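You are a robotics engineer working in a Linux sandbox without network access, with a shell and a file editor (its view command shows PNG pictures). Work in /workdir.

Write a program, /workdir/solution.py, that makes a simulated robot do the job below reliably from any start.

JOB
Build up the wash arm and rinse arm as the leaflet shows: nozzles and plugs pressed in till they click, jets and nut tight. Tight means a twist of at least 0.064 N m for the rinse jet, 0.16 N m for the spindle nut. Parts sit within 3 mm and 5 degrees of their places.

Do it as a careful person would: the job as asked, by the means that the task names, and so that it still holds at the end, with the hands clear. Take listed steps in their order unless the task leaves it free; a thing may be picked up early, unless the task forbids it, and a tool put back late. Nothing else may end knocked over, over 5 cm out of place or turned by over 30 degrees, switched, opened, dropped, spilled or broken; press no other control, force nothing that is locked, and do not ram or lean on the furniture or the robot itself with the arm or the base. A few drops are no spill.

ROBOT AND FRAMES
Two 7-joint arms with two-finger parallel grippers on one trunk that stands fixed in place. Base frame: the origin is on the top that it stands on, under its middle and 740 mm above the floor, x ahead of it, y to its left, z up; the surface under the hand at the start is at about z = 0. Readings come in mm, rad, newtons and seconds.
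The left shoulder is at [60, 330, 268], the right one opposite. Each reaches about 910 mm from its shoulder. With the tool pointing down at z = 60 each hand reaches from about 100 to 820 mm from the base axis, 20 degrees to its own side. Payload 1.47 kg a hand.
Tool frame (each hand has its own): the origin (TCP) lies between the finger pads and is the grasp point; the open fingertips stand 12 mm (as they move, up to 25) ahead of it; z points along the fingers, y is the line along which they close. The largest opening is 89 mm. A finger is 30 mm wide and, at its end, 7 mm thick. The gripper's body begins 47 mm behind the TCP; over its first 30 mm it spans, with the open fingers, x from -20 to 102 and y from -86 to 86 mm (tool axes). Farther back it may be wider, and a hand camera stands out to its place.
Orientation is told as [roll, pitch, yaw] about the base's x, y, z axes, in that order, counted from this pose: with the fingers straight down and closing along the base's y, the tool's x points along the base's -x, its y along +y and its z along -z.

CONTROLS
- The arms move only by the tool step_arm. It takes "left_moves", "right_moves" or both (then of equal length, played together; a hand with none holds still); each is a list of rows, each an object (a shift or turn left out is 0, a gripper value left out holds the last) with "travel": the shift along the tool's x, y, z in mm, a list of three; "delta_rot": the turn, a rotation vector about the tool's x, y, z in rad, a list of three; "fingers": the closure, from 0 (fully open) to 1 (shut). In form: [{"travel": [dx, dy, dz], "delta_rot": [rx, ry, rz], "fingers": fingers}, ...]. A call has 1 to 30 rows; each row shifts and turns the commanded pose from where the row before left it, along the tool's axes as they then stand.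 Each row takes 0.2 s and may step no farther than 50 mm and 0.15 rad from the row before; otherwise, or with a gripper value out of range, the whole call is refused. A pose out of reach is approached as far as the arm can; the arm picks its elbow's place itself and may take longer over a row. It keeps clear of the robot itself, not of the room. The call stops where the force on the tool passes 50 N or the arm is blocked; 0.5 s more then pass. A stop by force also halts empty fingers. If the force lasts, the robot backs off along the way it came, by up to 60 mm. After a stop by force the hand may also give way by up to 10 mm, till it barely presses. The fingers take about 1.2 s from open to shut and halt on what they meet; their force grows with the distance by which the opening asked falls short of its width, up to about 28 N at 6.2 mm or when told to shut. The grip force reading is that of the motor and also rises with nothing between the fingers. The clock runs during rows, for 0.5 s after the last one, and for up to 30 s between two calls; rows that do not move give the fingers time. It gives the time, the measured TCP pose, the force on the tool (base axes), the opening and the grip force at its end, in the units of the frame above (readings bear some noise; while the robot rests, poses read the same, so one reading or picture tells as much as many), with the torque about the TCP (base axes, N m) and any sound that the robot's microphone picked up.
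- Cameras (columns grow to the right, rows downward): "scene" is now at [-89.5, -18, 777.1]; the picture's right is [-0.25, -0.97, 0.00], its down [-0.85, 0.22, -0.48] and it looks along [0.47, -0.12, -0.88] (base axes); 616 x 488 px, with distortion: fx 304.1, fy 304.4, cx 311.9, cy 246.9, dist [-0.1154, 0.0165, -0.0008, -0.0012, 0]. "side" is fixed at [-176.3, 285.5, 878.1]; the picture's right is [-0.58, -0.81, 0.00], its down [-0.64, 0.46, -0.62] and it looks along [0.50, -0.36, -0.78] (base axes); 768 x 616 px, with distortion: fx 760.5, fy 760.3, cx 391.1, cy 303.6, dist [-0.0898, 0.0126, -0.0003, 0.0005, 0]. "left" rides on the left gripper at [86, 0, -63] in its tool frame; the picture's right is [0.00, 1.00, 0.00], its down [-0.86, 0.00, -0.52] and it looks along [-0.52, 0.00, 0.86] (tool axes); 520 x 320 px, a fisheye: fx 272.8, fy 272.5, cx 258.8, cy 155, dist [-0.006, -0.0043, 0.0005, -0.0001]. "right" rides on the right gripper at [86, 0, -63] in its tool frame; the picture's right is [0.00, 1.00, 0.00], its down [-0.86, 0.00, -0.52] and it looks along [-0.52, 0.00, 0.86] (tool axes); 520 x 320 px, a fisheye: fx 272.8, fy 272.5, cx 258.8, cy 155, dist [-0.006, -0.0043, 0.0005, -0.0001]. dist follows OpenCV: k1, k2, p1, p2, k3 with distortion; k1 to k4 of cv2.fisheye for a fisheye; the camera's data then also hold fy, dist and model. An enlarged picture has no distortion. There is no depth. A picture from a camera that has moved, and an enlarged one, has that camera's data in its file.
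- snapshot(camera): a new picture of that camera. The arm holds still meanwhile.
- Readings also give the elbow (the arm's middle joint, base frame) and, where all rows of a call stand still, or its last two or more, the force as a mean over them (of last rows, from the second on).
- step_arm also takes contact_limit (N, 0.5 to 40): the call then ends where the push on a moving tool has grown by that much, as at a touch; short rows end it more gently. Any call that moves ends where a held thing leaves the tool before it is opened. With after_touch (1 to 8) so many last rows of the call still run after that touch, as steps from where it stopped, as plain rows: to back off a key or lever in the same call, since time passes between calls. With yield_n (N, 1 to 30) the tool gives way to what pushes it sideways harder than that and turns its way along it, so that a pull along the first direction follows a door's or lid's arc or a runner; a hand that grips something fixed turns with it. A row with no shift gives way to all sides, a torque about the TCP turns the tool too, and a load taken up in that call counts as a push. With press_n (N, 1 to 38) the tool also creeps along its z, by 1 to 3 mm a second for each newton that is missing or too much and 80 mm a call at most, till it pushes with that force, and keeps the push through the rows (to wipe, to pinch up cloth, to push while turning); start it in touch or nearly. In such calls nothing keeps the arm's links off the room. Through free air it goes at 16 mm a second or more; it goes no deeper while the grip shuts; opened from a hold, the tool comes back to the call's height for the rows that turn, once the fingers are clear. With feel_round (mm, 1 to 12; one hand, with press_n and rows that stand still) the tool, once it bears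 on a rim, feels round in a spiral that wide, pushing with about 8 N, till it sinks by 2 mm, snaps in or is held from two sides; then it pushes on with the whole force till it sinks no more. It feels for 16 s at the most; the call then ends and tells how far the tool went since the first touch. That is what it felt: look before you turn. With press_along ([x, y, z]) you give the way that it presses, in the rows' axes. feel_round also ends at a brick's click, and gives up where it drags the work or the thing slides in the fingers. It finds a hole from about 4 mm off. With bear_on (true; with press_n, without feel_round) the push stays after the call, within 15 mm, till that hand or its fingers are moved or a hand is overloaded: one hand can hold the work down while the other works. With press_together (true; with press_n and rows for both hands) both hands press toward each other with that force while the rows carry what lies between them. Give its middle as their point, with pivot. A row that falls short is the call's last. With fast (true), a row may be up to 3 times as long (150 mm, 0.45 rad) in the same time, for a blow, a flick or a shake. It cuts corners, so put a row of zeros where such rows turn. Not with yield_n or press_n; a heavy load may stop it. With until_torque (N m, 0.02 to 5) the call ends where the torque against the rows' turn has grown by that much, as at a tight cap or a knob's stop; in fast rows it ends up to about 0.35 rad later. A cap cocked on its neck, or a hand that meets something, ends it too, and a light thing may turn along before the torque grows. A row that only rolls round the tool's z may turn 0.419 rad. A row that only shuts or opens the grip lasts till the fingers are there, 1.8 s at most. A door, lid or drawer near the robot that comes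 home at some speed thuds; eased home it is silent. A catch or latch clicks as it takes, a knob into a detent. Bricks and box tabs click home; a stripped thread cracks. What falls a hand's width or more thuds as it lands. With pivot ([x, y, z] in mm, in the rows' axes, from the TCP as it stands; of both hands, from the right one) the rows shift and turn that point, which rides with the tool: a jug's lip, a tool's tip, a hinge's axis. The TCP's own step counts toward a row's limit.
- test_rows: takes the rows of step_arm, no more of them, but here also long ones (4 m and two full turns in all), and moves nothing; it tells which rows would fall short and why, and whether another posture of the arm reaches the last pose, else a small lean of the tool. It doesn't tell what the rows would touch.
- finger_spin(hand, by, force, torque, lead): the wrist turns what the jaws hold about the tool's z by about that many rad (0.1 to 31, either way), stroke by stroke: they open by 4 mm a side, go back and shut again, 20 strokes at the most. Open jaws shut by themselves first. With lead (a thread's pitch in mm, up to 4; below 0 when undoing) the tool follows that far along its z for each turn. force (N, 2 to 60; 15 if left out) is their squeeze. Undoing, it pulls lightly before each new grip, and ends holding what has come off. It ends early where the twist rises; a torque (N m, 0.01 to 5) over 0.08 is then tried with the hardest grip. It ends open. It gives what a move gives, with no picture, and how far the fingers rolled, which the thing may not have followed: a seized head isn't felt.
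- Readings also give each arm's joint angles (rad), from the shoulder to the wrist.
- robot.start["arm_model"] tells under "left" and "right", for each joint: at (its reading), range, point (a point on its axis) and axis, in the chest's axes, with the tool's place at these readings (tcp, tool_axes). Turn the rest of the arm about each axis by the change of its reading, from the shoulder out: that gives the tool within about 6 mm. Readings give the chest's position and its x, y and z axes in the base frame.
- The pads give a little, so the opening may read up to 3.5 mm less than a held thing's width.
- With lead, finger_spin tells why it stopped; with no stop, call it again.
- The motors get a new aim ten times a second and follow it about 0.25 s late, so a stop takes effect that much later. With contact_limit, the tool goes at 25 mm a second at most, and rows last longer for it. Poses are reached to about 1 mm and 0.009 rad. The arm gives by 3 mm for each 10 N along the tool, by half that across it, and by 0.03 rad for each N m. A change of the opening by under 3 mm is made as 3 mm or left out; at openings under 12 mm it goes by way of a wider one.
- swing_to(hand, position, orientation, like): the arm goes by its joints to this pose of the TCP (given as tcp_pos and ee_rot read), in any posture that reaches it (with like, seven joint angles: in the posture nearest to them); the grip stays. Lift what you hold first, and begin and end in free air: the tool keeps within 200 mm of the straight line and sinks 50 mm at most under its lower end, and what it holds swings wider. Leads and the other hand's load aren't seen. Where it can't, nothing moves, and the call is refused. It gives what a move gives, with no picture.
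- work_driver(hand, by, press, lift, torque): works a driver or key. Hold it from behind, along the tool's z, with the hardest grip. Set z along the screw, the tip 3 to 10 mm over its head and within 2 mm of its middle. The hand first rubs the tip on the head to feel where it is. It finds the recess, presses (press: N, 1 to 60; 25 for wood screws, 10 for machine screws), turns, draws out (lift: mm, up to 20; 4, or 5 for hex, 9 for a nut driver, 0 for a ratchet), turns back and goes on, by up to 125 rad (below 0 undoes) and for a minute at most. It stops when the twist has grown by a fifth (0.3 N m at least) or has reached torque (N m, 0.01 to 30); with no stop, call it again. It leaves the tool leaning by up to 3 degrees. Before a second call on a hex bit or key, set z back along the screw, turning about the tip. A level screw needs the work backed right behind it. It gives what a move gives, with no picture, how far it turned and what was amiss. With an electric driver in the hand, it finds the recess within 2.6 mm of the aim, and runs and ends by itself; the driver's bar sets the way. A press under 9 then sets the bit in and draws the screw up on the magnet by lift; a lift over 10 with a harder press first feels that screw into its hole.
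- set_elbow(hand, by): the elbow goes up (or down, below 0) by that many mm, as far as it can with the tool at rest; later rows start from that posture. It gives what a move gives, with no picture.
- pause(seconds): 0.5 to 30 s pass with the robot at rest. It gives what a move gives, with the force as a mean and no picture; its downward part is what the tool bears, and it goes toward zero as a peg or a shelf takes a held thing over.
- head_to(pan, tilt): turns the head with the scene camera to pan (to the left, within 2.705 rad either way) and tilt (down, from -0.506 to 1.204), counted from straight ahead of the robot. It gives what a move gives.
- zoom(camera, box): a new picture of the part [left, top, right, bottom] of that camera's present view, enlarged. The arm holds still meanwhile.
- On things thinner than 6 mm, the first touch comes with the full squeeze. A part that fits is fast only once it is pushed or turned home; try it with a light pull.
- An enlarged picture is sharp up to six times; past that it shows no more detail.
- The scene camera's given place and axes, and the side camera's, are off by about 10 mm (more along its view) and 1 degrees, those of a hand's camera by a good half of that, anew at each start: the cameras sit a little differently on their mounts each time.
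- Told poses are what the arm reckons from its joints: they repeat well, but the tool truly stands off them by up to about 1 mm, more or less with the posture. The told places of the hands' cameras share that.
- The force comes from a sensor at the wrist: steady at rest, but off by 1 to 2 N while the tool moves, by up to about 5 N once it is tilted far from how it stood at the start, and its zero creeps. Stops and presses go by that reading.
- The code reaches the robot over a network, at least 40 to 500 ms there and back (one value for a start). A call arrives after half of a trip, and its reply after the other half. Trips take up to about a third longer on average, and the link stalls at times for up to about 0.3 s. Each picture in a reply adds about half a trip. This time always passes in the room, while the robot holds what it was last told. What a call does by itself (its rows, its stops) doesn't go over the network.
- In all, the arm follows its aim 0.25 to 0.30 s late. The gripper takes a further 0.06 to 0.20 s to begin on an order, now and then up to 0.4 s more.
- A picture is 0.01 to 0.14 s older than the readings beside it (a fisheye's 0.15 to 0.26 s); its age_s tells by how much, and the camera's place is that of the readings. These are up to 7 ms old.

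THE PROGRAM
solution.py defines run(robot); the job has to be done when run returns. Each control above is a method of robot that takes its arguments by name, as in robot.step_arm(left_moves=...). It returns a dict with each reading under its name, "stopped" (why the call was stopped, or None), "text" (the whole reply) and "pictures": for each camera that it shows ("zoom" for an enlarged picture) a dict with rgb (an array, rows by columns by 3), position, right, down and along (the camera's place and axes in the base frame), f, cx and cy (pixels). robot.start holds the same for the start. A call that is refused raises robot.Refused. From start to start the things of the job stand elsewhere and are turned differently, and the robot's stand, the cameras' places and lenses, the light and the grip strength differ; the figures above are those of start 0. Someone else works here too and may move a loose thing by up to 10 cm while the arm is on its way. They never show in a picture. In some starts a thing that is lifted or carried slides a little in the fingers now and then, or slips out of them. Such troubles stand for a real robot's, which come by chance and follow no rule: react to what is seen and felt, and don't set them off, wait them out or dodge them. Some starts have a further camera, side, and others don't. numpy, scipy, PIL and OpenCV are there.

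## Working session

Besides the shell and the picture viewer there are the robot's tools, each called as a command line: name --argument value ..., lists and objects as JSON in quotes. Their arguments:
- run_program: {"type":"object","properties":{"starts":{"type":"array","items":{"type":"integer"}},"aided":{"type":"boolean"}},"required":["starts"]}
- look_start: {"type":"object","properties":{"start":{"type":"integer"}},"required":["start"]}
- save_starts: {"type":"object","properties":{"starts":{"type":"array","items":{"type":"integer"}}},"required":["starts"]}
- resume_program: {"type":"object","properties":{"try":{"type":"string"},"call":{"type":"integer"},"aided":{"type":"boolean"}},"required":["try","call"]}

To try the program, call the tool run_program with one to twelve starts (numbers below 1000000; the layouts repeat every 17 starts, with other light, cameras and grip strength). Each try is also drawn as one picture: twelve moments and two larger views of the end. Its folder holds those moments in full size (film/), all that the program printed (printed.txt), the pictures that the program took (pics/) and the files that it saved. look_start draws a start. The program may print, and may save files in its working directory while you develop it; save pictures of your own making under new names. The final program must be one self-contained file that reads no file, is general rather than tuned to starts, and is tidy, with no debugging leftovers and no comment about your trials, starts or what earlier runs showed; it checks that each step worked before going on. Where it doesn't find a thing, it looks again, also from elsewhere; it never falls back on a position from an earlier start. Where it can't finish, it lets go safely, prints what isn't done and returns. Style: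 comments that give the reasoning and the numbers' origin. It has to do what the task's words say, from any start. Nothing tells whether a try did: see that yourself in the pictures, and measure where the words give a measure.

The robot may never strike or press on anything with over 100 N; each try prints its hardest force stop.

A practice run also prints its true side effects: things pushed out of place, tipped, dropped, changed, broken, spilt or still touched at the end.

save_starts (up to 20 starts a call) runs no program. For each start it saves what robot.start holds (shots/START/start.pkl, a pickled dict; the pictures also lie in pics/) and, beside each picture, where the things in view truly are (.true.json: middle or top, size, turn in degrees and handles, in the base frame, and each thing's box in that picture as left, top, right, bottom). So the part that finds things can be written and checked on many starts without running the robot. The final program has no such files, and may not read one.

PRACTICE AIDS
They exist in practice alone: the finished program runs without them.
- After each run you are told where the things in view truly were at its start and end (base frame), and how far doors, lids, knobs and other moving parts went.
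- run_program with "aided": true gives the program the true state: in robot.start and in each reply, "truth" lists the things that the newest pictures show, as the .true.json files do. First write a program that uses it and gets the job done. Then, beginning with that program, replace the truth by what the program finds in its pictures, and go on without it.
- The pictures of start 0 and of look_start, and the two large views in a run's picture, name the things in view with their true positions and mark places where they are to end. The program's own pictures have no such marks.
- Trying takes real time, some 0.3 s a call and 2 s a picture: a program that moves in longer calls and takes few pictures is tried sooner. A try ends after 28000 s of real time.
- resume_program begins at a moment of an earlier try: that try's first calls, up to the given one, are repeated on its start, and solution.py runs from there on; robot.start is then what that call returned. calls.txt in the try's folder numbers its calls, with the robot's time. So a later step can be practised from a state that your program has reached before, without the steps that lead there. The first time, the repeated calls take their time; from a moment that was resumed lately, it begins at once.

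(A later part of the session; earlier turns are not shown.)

```bash
cd /workdir && cat src/75_handling.py
```

```text
# ---------------------------------------------------------------- handling

SPINDLE_TOP, SHOULDER_TOP = 146.4, 132.4        # the spindle is 8 mm thick between these heights, and 12 mm below
GIVE = np.array([0.15, 0.15, 0.3])              # mm for each newton, of a tool that points down
PITCH_OF_THREAD = 1.25                          # M8


class Hands:
    """Takes, carries and fits parts, and checks each of these steps."""

    def __init__(self, rig, eyes, scene, planner):
        self.rig, self.eyes, self.scene, self.planner = rig, eyes, scene, planner
        self.grip = dict.fromkeys(HANDS)        # the grasp that each hand has shut on

    def confirm(self, hand, part, firmness, target=None, least=0.45):
        """Looks at a part from where the hand is, and gives its pose."""
        picture = self.eyes.shoot(hand, part.pose.p if target is None else target, min(part.kind.radius, 60) + 16)
        pose, share = self.scene.refit([picture], part, firmness)
        if share < least:
            part.close = False
            raise Trouble(f"the {part.kind.name} isn't where it should be")
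        return pose

    def take(self, grasp):
        """Shuts a hand on a part, after a last look from just above it."""
        rig, hand, part = self.rig, grasp.hand, grasp.part
        print('take', hand, part, 'lean', np.degrees(angle_between(grasp.tool().z, -UP)).round(), (grasp.way.pitch, round(grasp.way.tilt), grasp.width), 'spot', grasp.hold.local(grasp.way.middle), grasp.opening, round(grasp.cost, 2))  #DEV
        rig.fingers(hand, grasp.opening)
        rig.go(hand, rig.space(hand).above(grasp.approach()), grasp.approach(), grasp.tool())
        if part in self.scene.bars():   # on the spindle it can swing and see-saw; the two arms' reckonings differ a little
            firmness = stiffness([0.8, 0.8, 0.2], [0.01, 0.03, 0.05], part.pose.R)
        else:                           # one picture can't tell height from distance, so the height is kept
            firmness = stiffness([2, 2, 0.05], [0.005, 0.005, 0.05])
        part.move(self.confirm(hand, part, firmness, grasp.tool()([0, 0, 20])))

        tool, approach = grasp.tool(), grasp.approach()
        down = unit(tool.p - approach.p)
        # The arm's reckoning may be 1 mm off; where the pads have to go right down to the table, they feel for it.
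        to_table = not apart(tool(hand_skin(grasp.opening)), self.scene.fixtures, PAD_GAP + 0.8)
        touched = rig.move(hand, [approach], 5, contact_limit=8)
        if not touched:
            rig.settle(hand, approach)
            touched = rig.feel(hand, down, 22 + 2.5 * to_table, [22], step=2)
        short = (tool.p - rig.pose(hand).p) @ down
        if touched and short > 2:
            part.close = False
            raise Trouble(f"the fingers met something beside the {part.kind.name}")
        rig.settle(hand, tool + down * -(short + 0.5) * touched)
        print('  touched', touched, to_table, round(short, 2), rig.pose(hand).p - tool.p)  #DEV
        self.grip[hand] = grasp
        # Rubber goes oval in a full grip, and the seal has to stay round to pass over its boss.
        rig.fingers(hand, grasp.width - 5 if part.kind is SEAL else 0)
        rig.rest(hand, 1)
        print('  grip', rig.opening(hand), grasp.width, rig.state[hand + '_gripper_force'], rig.force(hand))  #DEV
        if not -7 < rig.opening(hand) - grasp.width < 2:
            part.close = False
            raise Trouble(f"the fingers didn't shut on the {part.kind.name}")

    def back_out(self, hand):
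        across = self.rig.pose(hand).y
        self.rig.shift(hand, unit(UP - (UP @ across) * across) * 20, 5)
        self.rig.rise(hand)

    def let_go(self, hand):
        grasp, self.grip[hand], self.rig.load[hand] = self.grip[hand], None, NO_BALLS
        self.rig.fingers(hand, grasp.opening)
        self.back_out(hand)

    def pick(self, grasp):
        rig, hand, part = self.rig, grasp.hand, grasp.part
        rig.park(OTHER[hand])
        self.take(grasp)
        self.scene.loose.remove(part)
        skin = np.concatenate([solid.skin(4) for solid in part.solids()])
        for other in self.scene.loose:      # what leaned on it will now lie differently
            other.close &= apart(skin, other.solids(), 1.5)
        rig.load[hand] = grasp.load()
        rig.shift(hand, UP * 14, 3)
        rig.rise(hand)

    def held(self, grasp):
        """The part where the hand now holds it."""
        return Part(grasp.part.kind, self.rig.pose(grasp.hand) * grasp.hold.inverse(), close=True)

    def carry(self, grasp, goal):
        """Brings a part over its goal, and looks at it there, as it may have slid or turned between the pads.
        Gives the picture, and whether the part can be made out in it."""
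        rig, hand, kind = self.rig, grasp.hand, grasp.part.kind
        rig.go(hand, rig.space(hand).above(goal * grasp.hold), goal * grasp.hold, step=25 if kind in ARMS else 45)
        if rig.opening(hand) < grasp.width - 7:
            raise Dropped(f"the {kind.name} has left the fingers")
        tool, start = rig.pose(hand), self.held(grasp).pose
        picture = self.eyes.shoot(hand, start.p - 12 * UP, min(kind.radius, 50) + 32)
        views = [(picture, picture.hidden)]
        pose, share, _ = fit(views, kind.features, start, stiffness([0.7, 0.2, 0.7], [0.003, 0.03, 0.003], tool.R), (3, 2, 1.2, 0.8))
        print('  in hand', (pose.p - start.p) @ tool.R, np.degrees(turn_of(pose.R @ start.R.T)) @ tool.R, round(share, 2), 'w', rig.opening(hand), 'pic', picture.index)  #DEV
        LOG[picture.index]['held'] = (kind.name, start.p, start.R)  #DEV
        if share < (0.5 if kind is SEAL else 0.75):     # the squeezed seal never fits well
            starts = [start.turned(turn(tool.y * angle), start.p) + -drop * UP for angle in (0, -0.2, 0.2) for drop in (0, 4, 8)]
            fits = [fit(views, kind.features, start, stiffness([3, 0.2, 3], [0.003, 0.15, 0.003], tool.R), (5, 3, 2, 1.2, 0.8)) for start in starts]
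            pose, share, _ = max([(pose, share + 0.05, None)] + fits, key=lambda entry: entry[1])
            print('  slid?', (pose.p - start.p) @ tool.R, np.degrees(turn_of(pose.R @ start.R.T)) @ tool.R, round(share, 2))  #DEV
        if share > 0.5 and (norm(pose.p - start.p) > (3.5 if kind is SEAL else 1.8) or norm(turn_of(pose.R @ start.R.T)) > 0.035):
            grasp.hold = pose.inverse() * tool
            rig.load[hand] = grasp.load()
        return picture, share > 0.5

    def height(self, grasp, goal):
        return self.rig.pose(grasp.hand).p[2] - (goal * grasp.hold).p[2]

    def lower(self, grasp, goal, to, wary=(), limit=3.0):
        """Lowers a part till it is `to` mm above its goal, or touches. Gives whether it touched."""
        height = self.height(grasp, goal)
        if height < to + 0.5:
            return False
        self.rig.settle(grasp.hand, goal * grasp.hold + height * UP)
        touched = self.rig.feel(grasp.hand, -UP, height - to, [height - at for at in wary], limit=limit)
        print('  lower', round(height, 1), '->', round(to, 1), touched, self.rig.pose(grasp.hand).p - (goal * grasp.hold).p, self.rig.force(grasp.hand))  #DEV
        return touched

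    def put_down(self, grasp, goal):
        part = grasp.part
        print('put down at', goal.p)  #DEV
        self.carry(grasp, goal)
        if not self.lower(grasp, goal, 8):
            self.lower(grasp, goal, -6, [3, -3])
        part.pose, part.close = goal, not grasp.way.tilt        # one that lies may roll
        self.scene.loose.append(part)
        self.let_go(grasp.hand)
        if part.close:
            part.pose = self.confirm(grasp.hand, part, stiffness([2, 2, 0.05], [0.005, 0.005, 0.1]))

    def relocate(self, grasp, goal):
        self.pick(grasp)
        self.put_down(grasp, goal)

    def centre(self, grasp, goal):
        """Touches the spindle with a part's bore from four sides, and gives the goal that is centred on it."""
        rig, hand, kind = self.rig, grasp.hand, grasp.part.kind
        middle = rig.pose(hand)
        across = unit(level(middle.y))
        for way in (across, np.cross(UP, across)):
            ends = []
            for side in (1, -1):
                if not rig.feel(hand, side * way, kind.bore - 4, step=1, limit=2.0):
                    raise Trouble(f"the {kind.name} isn't round the spindle")
                ends.append((rig.pose(hand).p - middle.p) @ way)
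            middle = middle + np.mean(ends) * way
            print('  centre', np.round(ends, 2), 'off', middle.p - (goal * grasp.hold).p)  #DEV
            rig.settle(hand, middle)
        return goal + level(middle.p - (goal * grasp.hold).p)

    def thread(self, grasp, goal):
        """Lowers a part over the spindle on to its seat. Most have only half a millimetre of play on it, so they are
        centred on its thin end. The bush's chamfer may have to push the wash arm's hub aside, which takes about 10 N."""
        kind = grasp.part.kind
        top, shoulder = np.array([SPINDLE_TOP, SHOULDER_TOP]) + kind.middle - goal.p[2]
        narrow = kind.bore < 14
        steps, limit = {SEAL: ([8], 6), WASH_ARM: ([], 3), BUSH: ([shoulder, 20], 20)}.get(kind, ([shoulder], 10))
        if self.lower(grasp, goal, top + 6) or self.lower(grasp, goal, top - 7, [top], 3 + 2 * narrow):
            raise Trouble(f"the {kind.name} doesn't go over the spindle's end")
        for attempt in range(3):
            if narrow or attempt:
                goal = self.centre(grasp, goal)
            if not self.lower(grasp, goal, 4, steps, limit):
                break
            self.rig.shift(grasp.hand, 3 * UP)
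        if kind is WASH_ARM and self.height(grasp, goal) < 6:
            goal = self.centre(grasp, goal)
        self.lower(grasp, goal, -5, [3, -3], min(limit, 8))
        if self.height(grasp, goal) > (4.5 if kind is SEAL else 2.5):       # round again, the seal drops the rest of the way
            raise Trouble(f"the {kind.name} doesn't go down the spindle")

    def steady(self, hand, bar, reach, axes):
        """Holds a fitted arm by one end, and brings it level and into line with some axes: free, it see-saws under 2 N."""
        grasp = next(self.planner.on_bar(hand, bar, reach), None)
        if not grasp:
            raise NoWay(f"the {hand} hand can't hold the {bar.kind.name}")
        self.take(grasp)
        twist, start = turn_of(axes @ bar.pose.R.T), self.rig.pose(hand)
        print('  swivel', np.degrees(twist))  #DEV
        if norm(twist) > 0.012:
            arc = [start.turned(turn(share * twist), bar.pose.p) for share in np.linspace(0, 1, 2 + int(norm(twist) / 0.04))]
            if self.rig.move(hand, arc[1:], 14, contact_limit=15):
                raise Trouble(f"the {bar.kind.name} doesn't turn freely")
            bar.move(Pose(bar.pose.p, axes))
            self.scene.update_work()

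    def find_hole(self, hand):
        reply = self.rig.call("step_arm", **{hand + "_moves": [STILL] * 2}, press_n=8, feel_round=4)
        print('  feel_round', [l for l in reply['text'].splitlines() if not l.startswith(('left_', 'right_', 'chest', 'head pan', 'time_s')) and 'joints allow' not in l])  #DEV

    def press(self, hand, reach, zero, level_at):
        """Presses on the wash arm till a click, and gives whether one came. The other hand holds the arm's far end:
        it goes down by as much as it gives way, so the arm stays level. Both yield to forces sideways."""
        rig, holder = self.rig, OTHER[hand]

        def pushes():
            return {h: rig.force(h) - zero[h] for h in HANDS}

        for _ in range(24):
            push = pushes()
            print('   press', rig.pose(hand).p, push[hand], round(rig.pose(holder).p[2] - level_at, 1), push[holder])  #DEV
            if "snap" in rig.heard or push[hand][2] > 40:
                break
            step = 2.5 if push[hand][2] < 30 else 1.2
            sink = rig.pose(holder).p[2] - level_at + 0.5 * step * abs(reach) / 178
            rig.shift_both({hand: 0.1 * level(push[hand]) - step * UP, holder: 0.1 * level(push[holder]) - sink * UP})
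        for _ in range(4):
            push = pushes()
            print('   relax', push[hand], push[holder])  #DEV
            if max(abs(force[2]) for force in push.values()) < 3:
                break
            rig.shift_both({h: GIVE * push[h] * [0.5, 0.5, 1.1] for h in HANDS})
        return "snap" in rig.heard

    def press_in(self, grasp, goal, reach):
        """Presses a nozzle or plug into the wash arm. Its stem is 10 mm long."""
        rig, hand, kind = self.rig, grasp.hand, grasp.part.kind
        touched = self.lower(grasp, goal, 15)
        rig.rest(hand)
        zero, level_at, rig.heard = {h: rig.force(h) for h in HANDS}, rig.pose(OTHER[hand]).p[2], ""
        if not touched:
            self.lower(grasp, goal, 0, [10, 4])
        if self.height(grasp, goal) > 7:
            self.find_hole(hand)
        if self.press(hand, reach, zero, level_at):
            return
        if self.height(grasp, goal) < 7:        # it is in its hole but has slid in the pads, so the shut fingertips go on
            rig.fingers(hand, grasp.opening)
            rig.shift(hand, 30 * UP, 5)
            rig.fingers(hand, 0)
            if rig.feel(hand, -UP, 24, step=1.5) and self.press(hand, reach, zero, level_at):
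                return
        raise Trouble(f"the {kind.name} didn't click")

    def screw_in(self, grasp, goal, lead_in, entry, torque):
        """Sets a jet or the nut on its thread, which begins `lead_in` above its seat, and turns it tight.
        At `entry` above the seat, it would stand on the rim."""
        rig, hand, kind = self.rig, grasp.hand, grasp.part.kind
        if not self.lower(grasp, goal, entry + 5):
            self.lower(grasp, goal, 0, [entry, lead_in])
        if self.height(grasp, goal) > (entry + lead_in) / 2:
            self.find_hole(hand)
            print('   after', (rig.pose(hand).p - (goal * grasp.hold).p), rig.force(hand))  #DEV
        turned = 0.0
        while turned < 2 * np.pi * (lead_in + 3) / PITCH_OF_THREAD:
            reply = rig.call("finger_spin", hand=hand, by=24, force=15, torque=torque, lead=PITCH_OF_THREAD)
            turned += reply["fingers rolled"]
            print('   spin', reply["fingers rolled"], reply.get('strokes'), (rig.pose(hand).p - (goal * grasp.hold).p))  #DEV
            if reply["stopped"]:
                break
        if "rose to the torque" not in (reply["stopped"] or ""):
            raise Trouble(f"the {kind.name} didn't come tight")
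```

```bash
cd /workdir && cat src/80_job.py; cat dev/build.sh dev/r_full.py dev/sub.py
```

```text
# ---------------------------------------------------------------- the job

HOLD_AT = {WASH_ARM: 178, RINSE_ARM: 102}       # the wash arm is held at its end, the rinse arm between its jets


class Seat:
    """Where a part belongs: on the manifold's axis with its lower end at `height`, or in the arm's hole at `reach`."""

    def __init__(self, scene, kind, height, bar=None, reach=0.0):
        self.scene, self.kind, self.height, self.bar, self.reach = scene, kind, height, bar, reach
        self.pad_gap = 3.0 if bar is WASH_ARM else 1.5      # a part that is pressed in may slide a little in the pads
        self.hold_at = -np.sign(reach) * (135 if abs(reach) == 70 else HOLD_AT.get(bar, 0))     # keeps the hands apart
        self.part, self.done = None, False                  # a part may lie on it without being home

    @property
    def base(self):
        return next(part for part in self.scene.built if part.kind is self.bar) if self.bar else self.scene.manifold

    def pose(self):
        if self.bar:
            return self.base.pose * Pose([self.reach, 0, self.kind.middle + self.height])
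        return Pose(level(self.base.pose.p) + UP * (self.height + self.kind.middle), self.scene.home(self.kind))

    def goals(self):
        return [self.pose() * Pose([0, 0, 0], about_z(a)) for a in np.radians(range(0, 360, 180 if self.kind in ARMS else 30))]

    def hands(self, nearer_first):
        """Each hand fills the wash arm's holes on its own side, while the other holds the other end."""
        return [HANDS[self.reach < 0]] if self.bar is WASH_ARM else nearer_first

    def grips(self, held):
        """Whether a part is so far into its hole that it may be fast there."""
        offset = held.pose.p - self.pose().p
        return (self.bar or self.kind is NUT) and norm(level(offset)) < 6 and offset[2] < (7 if self.bar is WASH_ARM else 3)

    def put(self, part, pose):
        """Notes that a part now lies on it."""
        self.clear()
        self.part, part.pose, part.close = part, pose, True
        self.base.carried.append(part)
        self.scene.built.append(part)
        self.scene.update_work()

    def clear(self):
        if self.part:
            self.base.carried.remove(self.part)
            self.scene.built.remove(self.part)
        self.part = None

    def look(self):
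        """Finds out whether a part lies on it, or has stopped short of it: in the hole, or on a step of the spindle."""
        self.clear()
        pose = self.pose()
        steps = (0, 4, 8) if self.bar else {0, 8, 20 * (self.kind is BUSH), max(SHOULDER_TOP - self.height, 0)}
        pictures = self.scene.views(pose.p + max(steps) / 2 * UP, min(self.kind.radius, 80) + 20 + max(steps) / 2, 200, self.base)
        fits = [fit([(picture, picture.hidden) for picture in pictures], self.kind.features, pose + step * UP,
                    stiffness([2, 2, 3], [0.05, 0.05, 0.3]), (5, 3, 2, 1.2, 0.8)) for step in steps]
        pose, share, _ = max(fits, key=lambda entry: entry[1])
        print('  on seat?', pose.p - self.pose().p, share, 'pic', pictures[0].index)  #DEV
        if share > 0.55:
            self.put(Part(self.kind, pose), pose)
            self.done = not self.bar and self.kind is not NUT and pose.p[2] - self.pose().p[2] < 1.5      # it need only lie there

    def __str__(self):
        return self.kind.name + (f" at {self.reach:+.0f} mm" if self.bar else "")


class Job:
    def __init__(self, robot):
        self.rig = Rig(robot)
        self.eyes = Eyes(self.rig)
        self.scene = scene = Scene(self.rig, self.eyes)
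        self.planner = Planner(self.rig, scene)
        self.hands = Hands(self.rig, self.eyes, scene, self.planner)
        # The leaflet's order. Heights on the spindle add up the parts' own; in the arms they count from the hub's middle.
        # The inner jets come first, so that the hand that holds the arm is never near the one that turns.
        self.seats = ([Seat(scene, kind, height) for kind, height in ((SEAL, 39), (THRUST, 48), (WASH_ARM, 56), (BUSH, 60))]
                      + [Seat(scene, NOZZLE, -3, WASH_ARM, reach) for reach in (60, 100, 140, -60, -100, -140)]
                      + [Seat(scene, PLUG, -3, WASH_ARM, reach) for reach in (-180, 180)]
                      + [Seat(scene, SPACER, 91), Seat(scene, RINSE_ARM, 107)]
                      + [Seat(scene, JET, -0.5, RINSE_ARM, reach) for reach in (70, -70, 135, -135)]
                      + [Seat(scene, TOP_WASHER, 125), Seat(scene, NUT, 133)])

    def set_up(self):
        self.eyes.find_bench()
        for hand in HANDS:
            self.rig.park(hand)
        self.eyes.calibrate()
        self.scene.fixtures = [solid.moved(self.eyes.bench) for solid in (*RACKS.values(), *RESTS, MAT, TABLE)]
        self.scene.survey()

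    def candidates(self, kind, seat):
        """The loose parts of a kind, the handiest first."""
        def cost(part):
            room = min([norm(part.pose.p - other.pose.p) for other in self.scene.loose if other is not part] + [60])
            return (part.tilt() > 30) - 0.5 * part.close - room / 60 - 2 * min(part.share, 0.6) + norm(part.pose.p - seat.pose().p) / 600

        return sorted((part for part in self.scene.loose if part.kind is kind), key=cost)

    def blocker(self, part, plan):
        """The first thing to move so that `plan`, told which parts to disregard, finds a way."""
        skin = np.concatenate([solid.skin(8) for solid in part.solids()])
        others = [other for other in self.scene.loose if other is not part and not apart(skin, other.solids(), 110)]
        others.sort(key=lambda other: min(solid.distance(skin).min() for solid in other.solids()))
        return next((others[count] for count in range(min(len(others), 4)) if plan(others[:count + 1])), None)

    def improve(self, part, wish, useful=lambda part: True, depth=2):
        """One step toward having a part upright at a free and useful spot. Gives whether there was one to take."""
        if not part.close:
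            try:
                self.scene.measure(part)
                return True
            except NoWay:
                pass
        elif plan := self.planner.better_place(part, wish, useful):
            self.hands.relocate(*plan)
            return True
        other = depth and self.blocker(part, lambda without: self.planner.better_place(part, wish, useful, without))
        print('blocker of', part, ':', other)  #DEV
        return bool(other) and self.improve(other, other.pose.p, depth=depth - 1)

    def turn_bar(self, bar, axes):
        """Turns a fitted arm about the spindle by one of its ends, the one nearer to the robot first."""
        for side in sorted((1, -1), key=lambda side: side * (bar.pose.x[0] + axes[0, 0])):
            reach = side * HOLD_AT[bar.kind]
            for hand in self.scene.hands_for(bar.pose([reach, 0, 0])):
                if next(self.planner.on_bar(hand, bar, reach), None):
                    self.rig.park(OTHER[hand])
                    self.hands.steady(hand, bar, reach, axes)
                    self.hands.let_go(hand)
                    return True
        return False

    def uncover(self, part):
        """Turns a fitted arm away from a part that has come to lie under it or close beside it."""
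        for bar in self.scene.bars():
            along, across, _ = bar.pose.local(part.pose.p)
            if abs(across) < 60 and abs(along) < bar.kind.radius + 60:
                return self.turn_bar(bar, about_z(-0.6 * np.sign(along * across)) @ bar.pose.R)
        return False

    def fetch(self, seat):
        """A grasp with which a part can go on the seat. Parts are sought, measured, stood up and moved as that needs."""
        ways, search = self.planner.ways_to(seat), self.scene.search(seat.kind)
        for _ in range(20):
            candidates = self.candidates(seat.kind, seat)
            for part in candidates:
                def useful(moved):
                    return self.planner.can_take(moved, ways, seat.hands(self.scene.hands_for(moved.pose.p)), part)

                if part.close and (grasp := self.planner.to_seat(part, seat)):
                    return grasp
                if self.improve(part, (part.pose.p + seat.pose().p) / 2, useful):
                    break
            else:
                if not any(self.uncover(part) for part in candidates) and not next(search, False):
                    break
        raise Trouble(f"no {seat.kind.name} is to be had")

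    def clear_under(self, zone):
        """Moves the parts that an arm would hang over."""
        stuck = []
        for _ in range(30):
            under = [part for part in self.scene.loose if part.kind in SMALL_KINDS and part not in stuck
                     and (np.abs(self.scene.manifold.pose.local(part.pose.p)[:2]) < zone - 4).all()]
            if not under:
                return
            if not self.improve(under[0], under[0].pose.p):
                stuck.append(under[0])

    def bring(self, seat):
        """Brings a part over its seat. Gives the grasp and the part's goal."""
        rig, scene, hands = self.rig, self.scene, self.hands
        if seat.kind in ARMS:
            self.clear_under(WASH_ZONE if seat.kind is WASH_ARM else RINSE_ZONE)
        grasp = self.fetch(seat)
        hands.pick(grasp)
        if seat.bar:
            try:        # the part waits low where it is, unless the hand is then in the other's way
                hands.steady(OTHER[grasp.hand], seat.base, seat.hold_at, scene.home(seat.bar))
            except NoWay:
                if hands.grip[OTHER[grasp.hand]]:
                    raise
                rig.park(grasp.hand)
                hands.steady(OTHER[grasp.hand], seat.base, seat.hold_at, scene.home(seat.bar))
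        goals = self.planner.placings(grasp, seat.goals(), alone=False)
        if not goals:
            raise NoWay(f"the {grasp.hand} hand doesn't reach the seat")
        spin = seat.pose().inverse() * goals[0]
        picture, seen = hands.carry(grasp, goals[0])
        if not seen or not self.planner.placings(grasp, goals[:1], alone=False):
            raise Trouble(f"the {seat.kind.name} has slid in the fingers")
        # The seat is measured again by the hand that will fit the part, as the two arms' reckonings differ.
        pose, share = scene.refit([picture], seat.base, stiffness([1.5, 1.5, 0.01], [0.001, 0.001, 0.01]), held=[hands.held(grasp)])
        if share > 0.45:
            seat.base.move(pose)
        elif share > 0:
            raise Trouble(f"the {seat.base.kind.name} isn't where it was")
        return grasp, seat.pose() * spin

    def take_in_place(self, seat):
        """Takes hold of a part that lies on its seat without being home. Gives the grasp and the part's goal."""
        grasp = self.planner.to_seat(seat.part, seat)
        if not grasp:
            raise NoWay(f"neither hand can take the {seat.kind.name} where it is")
        if seat.bar:
            self.rig.park(grasp.hand)
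            self.hands.steady(OTHER[grasp.hand], seat.base, seat.hold_at, self.scene.home(seat.bar))
        else:
            self.rig.park(OTHER[grasp.hand])
        self.hands.take(grasp)
        pose = seat.part.pose
        if not seat.bar and seat.kind is not NUT:
            self.rig.shift(grasp.hand, 3 * UP)
        return grasp, Pose([*pose.p[:2], seat.pose().p[2]], seat.pose().R if seat.kind in ARMS else shortest_turn(pose.z, UP) @ pose.R)

    def mount(self, seat):
        hands, kind = self.hands, seat.kind
        grasp, goal = self.take_in_place(seat) if seat.part else self.bring(seat)
        if seat.bar is WASH_ARM:
            hands.press_in(grasp, goal, seat.reach)
        elif kind is JET:
            hands.screw_in(grasp, goal, 4.5, 8.5, 0.14)
        elif kind is NUT:
            hands.screw_in(grasp, goal, 8.2, 13, 0.3)
        else:
            hands.thread(grasp, goal)
        seat.put(grasp.part, seat.pose() if kind in ARMS else Pose(seat.pose().p, goal.R))
        hands.let_go(grasp.hand)
        hands.confirm(grasp.hand, seat.part, stiffness([1, 1, 1], [0.03, 0.03, 0.5 if kind is NUT else 0.03]), least=0.35)
        seat.done = True
        if seat.bar:
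            hands.let_go(OTHER[grasp.hand])

    def line_up(self):
        """Turning the nut may take the arms along, so at the end they are brought back into line."""
        for _ in range(3):
            self.scene.survey()
            off = [bar for bar in self.scene.bars() if angle_between(bar.pose.x, self.scene.home(bar.kind)[:, 0]) > np.radians(1.5)]
            if not off:
                return
            for bar in off[::-1]:
                self.turn_bar(bar, self.scene.home(bar.kind))
        raise Trouble("the arms don't stay in line")

    def free_hands(self, seat, dropped):
        """Lets go of what is fitted or stuck, and puts a carried part down."""
        rig, scene, hands = self.rig, self.scene, self.hands
        carried = None
        for hand in sorted(HANDS, key=lambda h: bool(hands.grip[h] and hands.grip[h].part in scene.bars())):
            grasp = hands.grip[hand]
            if not grasp:
                hands.back_out(hand)
            elif (dropped or grasp.part in scene.loose + scene.built or abs(rig.opening(hand) - grasp.width) > 7
                  or seat and seat.grips(hands.held(grasp))):
                hands.let_go(hand)
            else:
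                carried = grasp
                rig.rise(hand)
        if carried:
            rig.park(OTHER[carried.hand])
            hands.put_down(carried, self.planner.put_aside(carried, carried.part.pose.p, bool) or carried.part.pose)

    def recover(self, seat, trouble):
        """Frees the hands and finds out how things stand."""
        was_there = seat and (seat.part or any(norm(level(self.rig.pose(hand).p - seat.pose().p)) < 70 for hand in HANDS))
        for _ in range(4):
            try:
                self.free_hands(seat, isinstance(trouble, Dropped))
                if was_there and not seat.done:
                    seat.look()
                return self.scene.survey() if self.scene.fixtures else None
            except Trouble as another:
                print('  in recovery:', repr(another))  #DEV
                trouble = another

    def persist(self, step, seat=None, attempts=8):
        """Does a step, and after trouble tries it again. Gives whether it worked."""
        for attempt in range(attempts):
            self.planner.whim = 1.5 * (attempt > 1)
            try:
                step(seat) if seat else step()
                return True
            except Trouble as trouble:
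                print(f"{seat or step.__name__}: {trouble}")
                print('TROUBLE', seat, repr(trouble), ckpt(self, f't{CALLS[0]}'))  #DEV
                self.recover(seat, trouble)
                if seat and seat.done:
                    return True
        return False

    def run(self):
        if self.persist(self.set_up, attempts=3):
            for seat in self.seats:
                print('=====', seat, 't', round(self.rig.state['time_s']), 'real', round(time.time() - T0), 'cpu', round(time.process_time()), ckpt(self, CALLS[0]))  #DEV
                if not self.persist(self.mount, seat):
                    break
        left = [str(seat) for seat in self.seats if not seat.done]
        if not left and not self.persist(self.line_up, attempts=3):
            left = ["lining up the arms"]
        print("Not done: " + ", ".join(left) if left else "The wash arm and the rinse arm are built up.")
#!/bin/bash
# usage: dev/build.sh runfile   (src + tracing + runfile; #DEV prints go to trace.txt)
cd /workdir && cat src/*.py | sed -E '/#DEV/s/\bprint\(/say(/' > solution.py && cat dev/trace.py dev/ck.py "$1" >> solution.py && python3 -c "import ast;ast.parse(open('solution.py').read())"
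def run(robot):
    job = Job(robot)
    try:
        job.run()
    except Exception as e:
        say(traceback.format_exc()); print('FAIL', repr(e)); ckpt(job, 'fail')
    say('END t', job.rig.state['time_s'], 'real', round(time.time() - T0), 'cpu', round(time.process_time()))
    save_log()
def sub(f,a,b,n=1):
    f='/workdir/src/'+f if not f.startswith('/') else f
    import glob; f=glob.glob(f+'*')[0] if not f.endswith('.py') else f
    s=open(f).read(); assert s.count(a)>=1,(f,a[:60]); assert n==0 or s.count(a)==1,('many',f,a[:60]); open(f,'w').write(s.replace(a,b))
```

```bash
cd /workdir && cat dev/trace.py dev/ck.py dev/resume.sh dev/off.py; cat dev/mock.py; ls dev runs | head -120; cat /tmp/d.py
```

```text
# ---- development tracing (not part of the final program)
import pickle, time, traceback
np.set_printoptions(precision=2, suppress=True, linewidth=170)
Picture.index = -1
LOG = []; MOVES = []; OUT = open('trace.txt', 'w'); CALLS = [0]; T0 = time.time()
def say(*a): print(f'[{CALLS[0]}]', *a, file=OUT, flush=True)
_call = Rig.call
def _traced(s, control, **a):
    CALLS[0] += 1; q0 = {h: s.joints(h) for h in HANDS}
    try: r = _call(s, control, **a)
    except s.robot.Refused as e: say('   REFUSED', control, str(e)[:150]); raise
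    MOVES.append((CALLS[0], control, a, {k: v for k, v in r.items() if k not in ('pictures', 'text')}, r['text'] if r.get('stopped') or 'press_n' in a else ''))
    if r.get('stopped') and 'as was asked' not in r['stopped']: say('   STOP', control, r['stopped'][:110])
    if control == 'swing_to':
        off = np.abs(s.joints(a['hand']) - a['like']).max()
        if off > 0.3 or r.get('stopped'): say('   swing off', a['hand'], q0[a['hand']], '->', np.array(a['like']), 'got', s.joints(a['hand']))
    for l in r['text'].split('\n'):
        if l.startswith('heard'): say('   >>', l)
    return r
Rig.call = _traced
_zoom = Eyes.zoom
def _zoomed(s, name, box):
    p = _zoom(s, name, box)
    LOG.append(dict(call=CALLS[0], name=name, pose=(p.pose.p, p.pose.R), f=p.f, centre=p.centre, white=s.cameras[name].white, hidden=cv2.imencode('.png', p.hidden)[1],
                    tool={h: (s.rig.pose(h).p, s.rig.pose(h).R, s.rig.opening(h)) for h in HANDS}, bench=None if s.bench is None else (s.bench.p, s.bench.R)))
    LOG[-1]['truth'] = MOVES[-1][3].get('truth')
    p.index = len(LOG) - 1
    return p
Eyes.zoom = _zoomed
def save_log(): pickle.dump(LOG, open('log.pkl', 'wb')); pickle.dump(MOVES, open('moves.pkl', 'wb'))

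import pickle, io
def _names(): return {id(v): k for k, v in globals().items() if isinstance(v, (type, Kind, Solid)) and not k.startswith('_') and k.isidentifier() and (isinstance(v, type) and v.__module__ == Pose.__module__ or k.isupper())}
def ckpt(job, name):
    names = _names()
    class P(pickle.Pickler):
        def persistent_id(s, o): return 'robot' if o is job.rig.robot else names.get(id(o))
    state = job.rig.state; job.rig.state = {k: v for k, v in state.items() if k not in ('pictures', 'truth', 'arm_model')}
    with open(f'ck_{name}.pkl', 'wb') as f: P(f).dump(job)
    job.rig.state = state
def unpack(data, robot):
    class U(pickle.Unpickler):
        def persistent_load(s, k): return robot if k == 'robot' else globals()[k]
    return U(io.BytesIO(data)).load()
#!/bin/bash
# dev/resume.sh run ckpt bodyfile : builds solution.py that unpacks the checkpoint into `job` and runs the body
cd /workdir && { echo "import base64"; echo "CK = '$(base64 -w0 runs/$1/ck_$2.pkl)'"; echo "def run(robot):"; echo "    job = unpack(base64.b64decode(CK), robot); CALLS[0] = $2; rig, scene, hands = job.rig, job.scene, job.hands"; echo "    if not hasattr(rig, 'axes'): rig.axes = {h: rig.pose(h).R for h in HANDS}"; echo "    try:"; sed 's/^/        /' $3; echo "    except Exception as e:"; echo "        say(traceback.format_exc()); print('FAIL', repr(e)); ckpt(job, 'fail')"; echo "    save_log()"; } > /tmp/runfile.py && dev/build.sh /tmp/runfile.py
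# offline helpers: exec(open('/workdir/dev/off.py').read())
import glob,pickle,sys,time,json
sys.path.insert(0,'/workdir/dev')
from mos import mosaic
exec(''.join(open(f).read() for f in sorted(glob.glob('/workdir/src/*.py'))))
np.set_printoptions(precision=2,suppress=True,linewidth=170)
class Log:
    def __init__(s,run):
        s.dir=glob.glob(f'/workdir/runs/{run}')[0]; s.L=pickle.load(open(s.dir+'/log.pkl','rb'))
        s.files=sorted(glob.glob(s.dir+'/pics/*_zoom.png'),key=lambda f:int(f.split('/')[-1].split('_')[0]))[-len(s.L):]
        s.bench=Pose(*s.L[-1]['bench'])
    def __getitem__(s,i):
        e=s.L[i]; raw=cv2.imread(s.files[i])[...,::-1]
        p=Picture(cv2.GaussianBlur(raw.astype(np.float32),(0,0),0.9)/e['white'].astype(np.float32),Pose(*e['pose']),e['f'],e['centre'])
        p.hidden=cv2.imdecode(e['hidden'],0); p.meta=e; p.index=i; return p
    def pano(s,k=1):
        i=[j for j,e in enumerate(s.L) if e['name']=='scene'][1+6*k:7+6*k]
        return overhead([s[j] for j in i],s.bench.p+[-280,-630,0],s.bench.p+[260,620,0],1.4)
def bgr(p,gain=1.0): return (p.rgb[...,::-1]*gain).clip(0,255).astype(np.uint8).copy()
def truth(start): return json.load(open(f'/workdir/shots/{start%17}/pics/000_scene.true.json'))['things']
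class Stub: pass
def draw(p,parts,gain=1.3,im=None,text=True):
    im=bgr(p,gain) if im is None else im
    for a in parts:
        for f in a.kind.features:
            if f.facing and f.facing*(unit(p.pose.p-a.pose.p)@a.pose.z)<0.2: continue
            X,n=outline(p,f,a.pose,3)
            for u,v in p.project(X).round().astype(int):
                if 0<=u<im.shape[1] and 0<=v<im.shape[0]: im[v,u]=(255,0,255)
        u,v=p.project(a.pose.p).astype(int)
        if text: cv2.putText(im,f'{a.kind.name.split()[-1][:3]} {a.tilt():.0f} {a.share:.2f}',(u-25,v-int(min(a.kind.radius,25)*p.scale(a.pose.p))-2),0,0.4,(0,255,255),1)
    return im
def scene_of(L):
    e=Stub(); e.bench=L.bench; e.bounds=lambda:Eyes.bounds(e); S=Scene(None,e); S.fixtures=[x.moved(L.bench) for x in (*RACKS.values(), *RESTS, MAT, TABLE)]; return S
exec(open('/workdir/dev/ck.py').read())
def load(run,name):
    return unpack(open(glob.glob(f'/workdir/runs/{run}/ck_{name}.pkl')[0],'rb').read(),None)
def why(job,part,ways):
    P=job.planner; G=list(P.grasps(part,ways)); print('geometric',len(G),[(g.way.pitch,round(g.way.tilt),round(np.degrees(angle_between(g.tool().z,-UP)))) for g in G][:14])
    for h in HANDS:
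        for g in G[:6]:
            sp=job.rig.space(h,hand_balls(g.opening),alone=True); q=postures(h,g.tool()); n0=len(q)
            q=q[(np.abs(q[:, 0]) < 2.6) & (np.abs(q[:, 2]) < 2.4) & (q[:, 3] > 0.55)]
            c=sp.clearance(q,True) if len(q) else [-99]; hov=sp.above(g.approach())
            print(h,n0,len(q),'best clear %.0f'%np.max(c),q[np.argmax(c)] if len(q) else '', 'hover',hov.p-g.tool().p,'entry',sp.entry([hov,g.approach(),g.tool()],job.rig.joints(h))[1])
# kinematic mock: python3 dev/mock.py layout...   (tests planning and job logic only)
import glob,sys,time,json,re,traceback
src=''.join(open(f).read() for f in sorted(glob.glob('/workdir/src/*.py')))
src='\n'.join(l for l in src.split('\n') if not ('#DEV' in l and ('.index' in l or 'ckpt' in l)))
V='-v' in sys.argv
exec(re.sub(r'\bprint\((.*#DEV)',r'say(\1',src))
np.set_printoptions(precision=1,suppress=True,linewidth=170)
def say(*a):
    if V or a[0] in ('blocker of',): print('   ',*a)
class Refused(Exception): pass
class Robot:
    Refused=Refused
    def __init__(s):
        s.q={h:PARKING[2].copy() for h in HANDS}; s.w={h:88.7 for h in HANDS}; s.t=0; s.start=s.reply(); s.job=None; s.calls=0
    def reply(s,stopped=None,text='',**k):
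        r=dict(text=text,stopped=stopped,**k)
        for h in HANDS:
            T=tool_pose(h,s.q[h]); r[h+'_tcp_pos']=T.p; r[h+'_ee_rot']=Rotation.from_matrix(T.R@TOOL_DOWN).as_euler('xyz'); r[h+'_joint angles']=s.q[h]; r[h+'_gripper_width']=s.w[h]; r[h+'_contact_force']=[0,0,0]; r[h+'_gripper_force']=0
        return r
    def swing_to(s,hand,like,**k): s.t+=1.5+np.abs(s.q[hand]-like).max(); s.calls+=1; s.q[hand]=np.array(like); return s.reply()
    def finger_spin(s,**k): s.t+=80; return s.reply('rose to the torque',**{'fingers rolled':18})
    def step_arm(s,**k):
        s.calls+=1
        for h in HANDS:
            rows=k.get(h+'_moves',[]); s.t+=0.2*len(rows)+0.45
            for row in rows:
                T=tool_pose(h,s.q[h]); assert norm(np.array(row.get('travel',[0,0,0.])))<=50 and norm(np.array(row.get('delta_rot',[0,0,0.])))<=0.15
                if 'fingers' in row:
                    g=s.job.hands.grip[h]; s.w[h]=max(88.7*(1-row['fingers']),g.width if g else 0); continue
                if row==STILL: continue
                p=follow(h,s.q[h],T*Pose(row['travel'],turn(row.get('delta_rot',[0,0,0]))))
                if p is None: raise RuntimeError('row fails '+h+str(s.q[h]))
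                s.q[h]=p[-1]
        return s.reply(text='heard: snap' if 'left_moves' in k and 'right_moves' in k else '')
K={k.name:k for k in SMALL_KINDS+ARMS}
def layout(n,rng):
    T=json.load(open(f'/workdir/shots/{n}/pics/000_scene.true.json'))['things']; parts=[]
    m=[t for t in T if 'manifold' in t['name']][0]; bench=Pose([320,-50,0] if n==4 else m['centre'][:2]+[0])
    for t in T:
        if t['name'] in K:
            k=K[t['name']]; R=about_z(np.radians(t['yaw']))@turn(np.radians(t['tilt'])*np.eye(3)[0 if k in ARMS else 1]); h=k.points[:,2]
            p=Pose(np.array(t['centre'])-R@[0,0,(h.min()+h.max())/2],R)
            if t['tilt'] in (0,90,180) and k not in ARMS: p=rest_on(k,R,p.p,min((0,8,10),key=lambda f:abs(f-p(k.points)[:,2].min())))
            parts.append(Part(k,p))
    return bench,Part(MANIFOLD,Pose(m['centre'][:2]+[0],about_z(np.radians(-5 if n==4 else 0))),close=True),parts
def trial(n):
    rng=np.random.default_rng(n); robot=Robot(); bench,man,parts=layout(n%17,rng)
    def init(s,rig): s.rig=rig; s.head=None
    Eyes.__init__=init; Eyes.find_bench=lambda s:s.set_bench(bench); Eyes.calibrate=lambda s:None
    Eyes.shoot=lambda s,name,t,r:Picture(np.zeros((4,4,3),np.float32),s.rig.pose(name)*Pose(CAMERA_AT,CAMERA_AXES),100,[2,2])
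    def survey(s):
        if s.manifold: return
        s.manifold=man; s.loose=parts; s.update_work()
        for k in (NUT,JET,JET,JET,JET):
            while 1:
                p=bench([rng.uniform(-190,90),rng.uniform(-410,-150),0]); f=s.floor(p); lying=k is JET and rng.random()<0.3
                a=Part(k,rest_on(k,about_z(rng.uniform(0,7))@about_y(np.pi/2*lying),p,f))
                if f<=8 and apart(np.concatenate([x.skin(4) for x in a.solids()]),[x for o in parts for x in o.solids()]+s.fixtures[:-2]+man.solids(),4) and apart(a.pose(k.points),s.fixtures[-2:],-0.1): parts.append(a); break
    def inspect(s,place):
        s.views(place,55,185)
        for p in s.loose: p.close|=norm(level(p.pose.p-place))<45 and p.kind not in ARMS
    Scene.survey=survey; Scene.inspect=inspect; Scene.refit=lambda s,pics,part,*a,**k:(part.pose,1.0)
    Hands.centre=lambda s,g,goal:goal
    globals()['fit']=lambda v,f,start,*a:(start,1.0,None)
    moves=[]; rel=Hands.relocate
    def relocate(s,g,goal): moves.append(f"{g.hand[0]}:{g.part.kind.name.split()[-1]}{g.part.tilt():.0f}>{abs(g.way.tilt):.0f}p{g.way.pitch}{'E' if g.way.by_ends else 'S'*(g.width!=g.part.kind.width)}"); rel(s,g,goal)
    Hands.relocate=relocate
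    job=Job(robot); robot.job=job; job.set_up(); t0=time.time(); res='ok'
    try:
        for seat in job.seats:
            t1=time.time(); say('==',seat); job.mount(seat)
            if time.time()-t1>25: moves.append(f'[{seat} {time.time()-t1:.0f}s]')
    except Exception as e:
        res=f'FAIL at {seat}: {e!r}'
        if not isinstance(e,Trouble) or V: traceback.print_exc()
    Hands.relocate=rel; globals().update(job=job,seat=seat)
    print(n,res,f'cpu {time.time()-t0:.0f} sim {robot.t:.0f} calls {robot.calls}',' '.join(moves),flush=True)
for a in sys.argv[1:]:
    if a.isdigit(): trial(int(a))
def why(job,part,ways):
    P=job.planner; G=list(P.grasps(part,ways)); print('geometric',len(G),[(g.way.pitch,round(g.way.tilt),round(np.degrees(angle_between(g.tool().z,-UP)))) for g in G][:14])
    for h in HANDS:
        for g in G[:6]:
            sp=job.rig.space(h,hand_balls(g.opening),alone=True); q=postures(h,g.tool()); n0=len(q)
            q=q[(np.abs(q[:, 0]) < 2.6) & (np.abs(q[:, 2]) < 2.4) & (q[:, 3] > 0.55)]
            c=sp.clearance(q,True) if len(q) else [-99]; hov=sp.above(g.approach())
            print(h,n0,len(q),'best clear %.0f'%np.max(c),q[np.argmax(c)] if len(q) else '', 'hover',hov.p-g.tool().p,'entry',sp.entry([hov,g.approach(),g.tool()],job.rig.joints(h))[1])
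dev:
base0.py
build.sh
cal0.py
cam.py
ck.py
dims.py
ev.py
kin.py
mock.py
mos.py
mount0.pkl
off.py
pics.py
r_full.py
r_simple.py
rect.py
resume.sh
show.py
snaps.py
sub.py
t.sh
tr.sh
trace.py
v0.py
where.py
xp.py
xq.py

runs:
002_start0
003_start0
003_start5
004_start0
004_start1
004_start2
004_start3
004_start4
004_start5
004_start6
004_start7
004_start8
005_start0
006_start0
007_start0
008_start5
009_start5
010_start5
011_start5
012_start5
013_start5
014_start5
015_start5
016_start5
017_start5
018_start5
019_start5
020_start5
021_start5
022_start5
023_start0
023_start1
024_start0
024_start14
024_start3
024_start6
024_start9
025_start9
026_start0
026_start2
026_start5
027_start0
027_start2
027_start5
028_start0
029_start0
029_start2
029_start5
029_start9
030_start0
030_start1
030_start14
030_start15
030_start2
030_start3
030_start4
030_start5
030_start6
030_start9
exec(open('/workdir/dev/off.py').read())
for run,k,p in (('030_start6',1,[177,3,16]),('030_start15',2,[141,-27,14]),('030_start15',3,[141,-27,14]),('030_start6',-55,[177,3,16]),('030_start15',-77,[141,-27,14])):
    L=Log(run); S=scene_of(L); p=np.array(p,float)
    if k>0: P=L.pano(k); flat=overhead([P],*S.eyes.bounds(),0.7)
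    else: P=L[-k]; flat=overhead([P],p-150,p+150,1.0)
    uv=flat.project(p); print(run,k,'rgb',flat.sample(flat.rgb,uv[None,None]+[[6,0],[0,6],[-30,0],[0,30]]).round().tolist())
    for kind in (BUSH,NUT):
        B=[b for b in blobs(flat,kind) if norm(b-uv)<30]; print('  ',kind.name,[(b-uv).round() for b in B],[recognise([(P,P.hidden)],kind,(flat,b),S.floors(flat.hit(b,22))) for b in B], 'direct',recognise([(P,P.hidden)],kind,(flat,uv),S.floors(p)))
```

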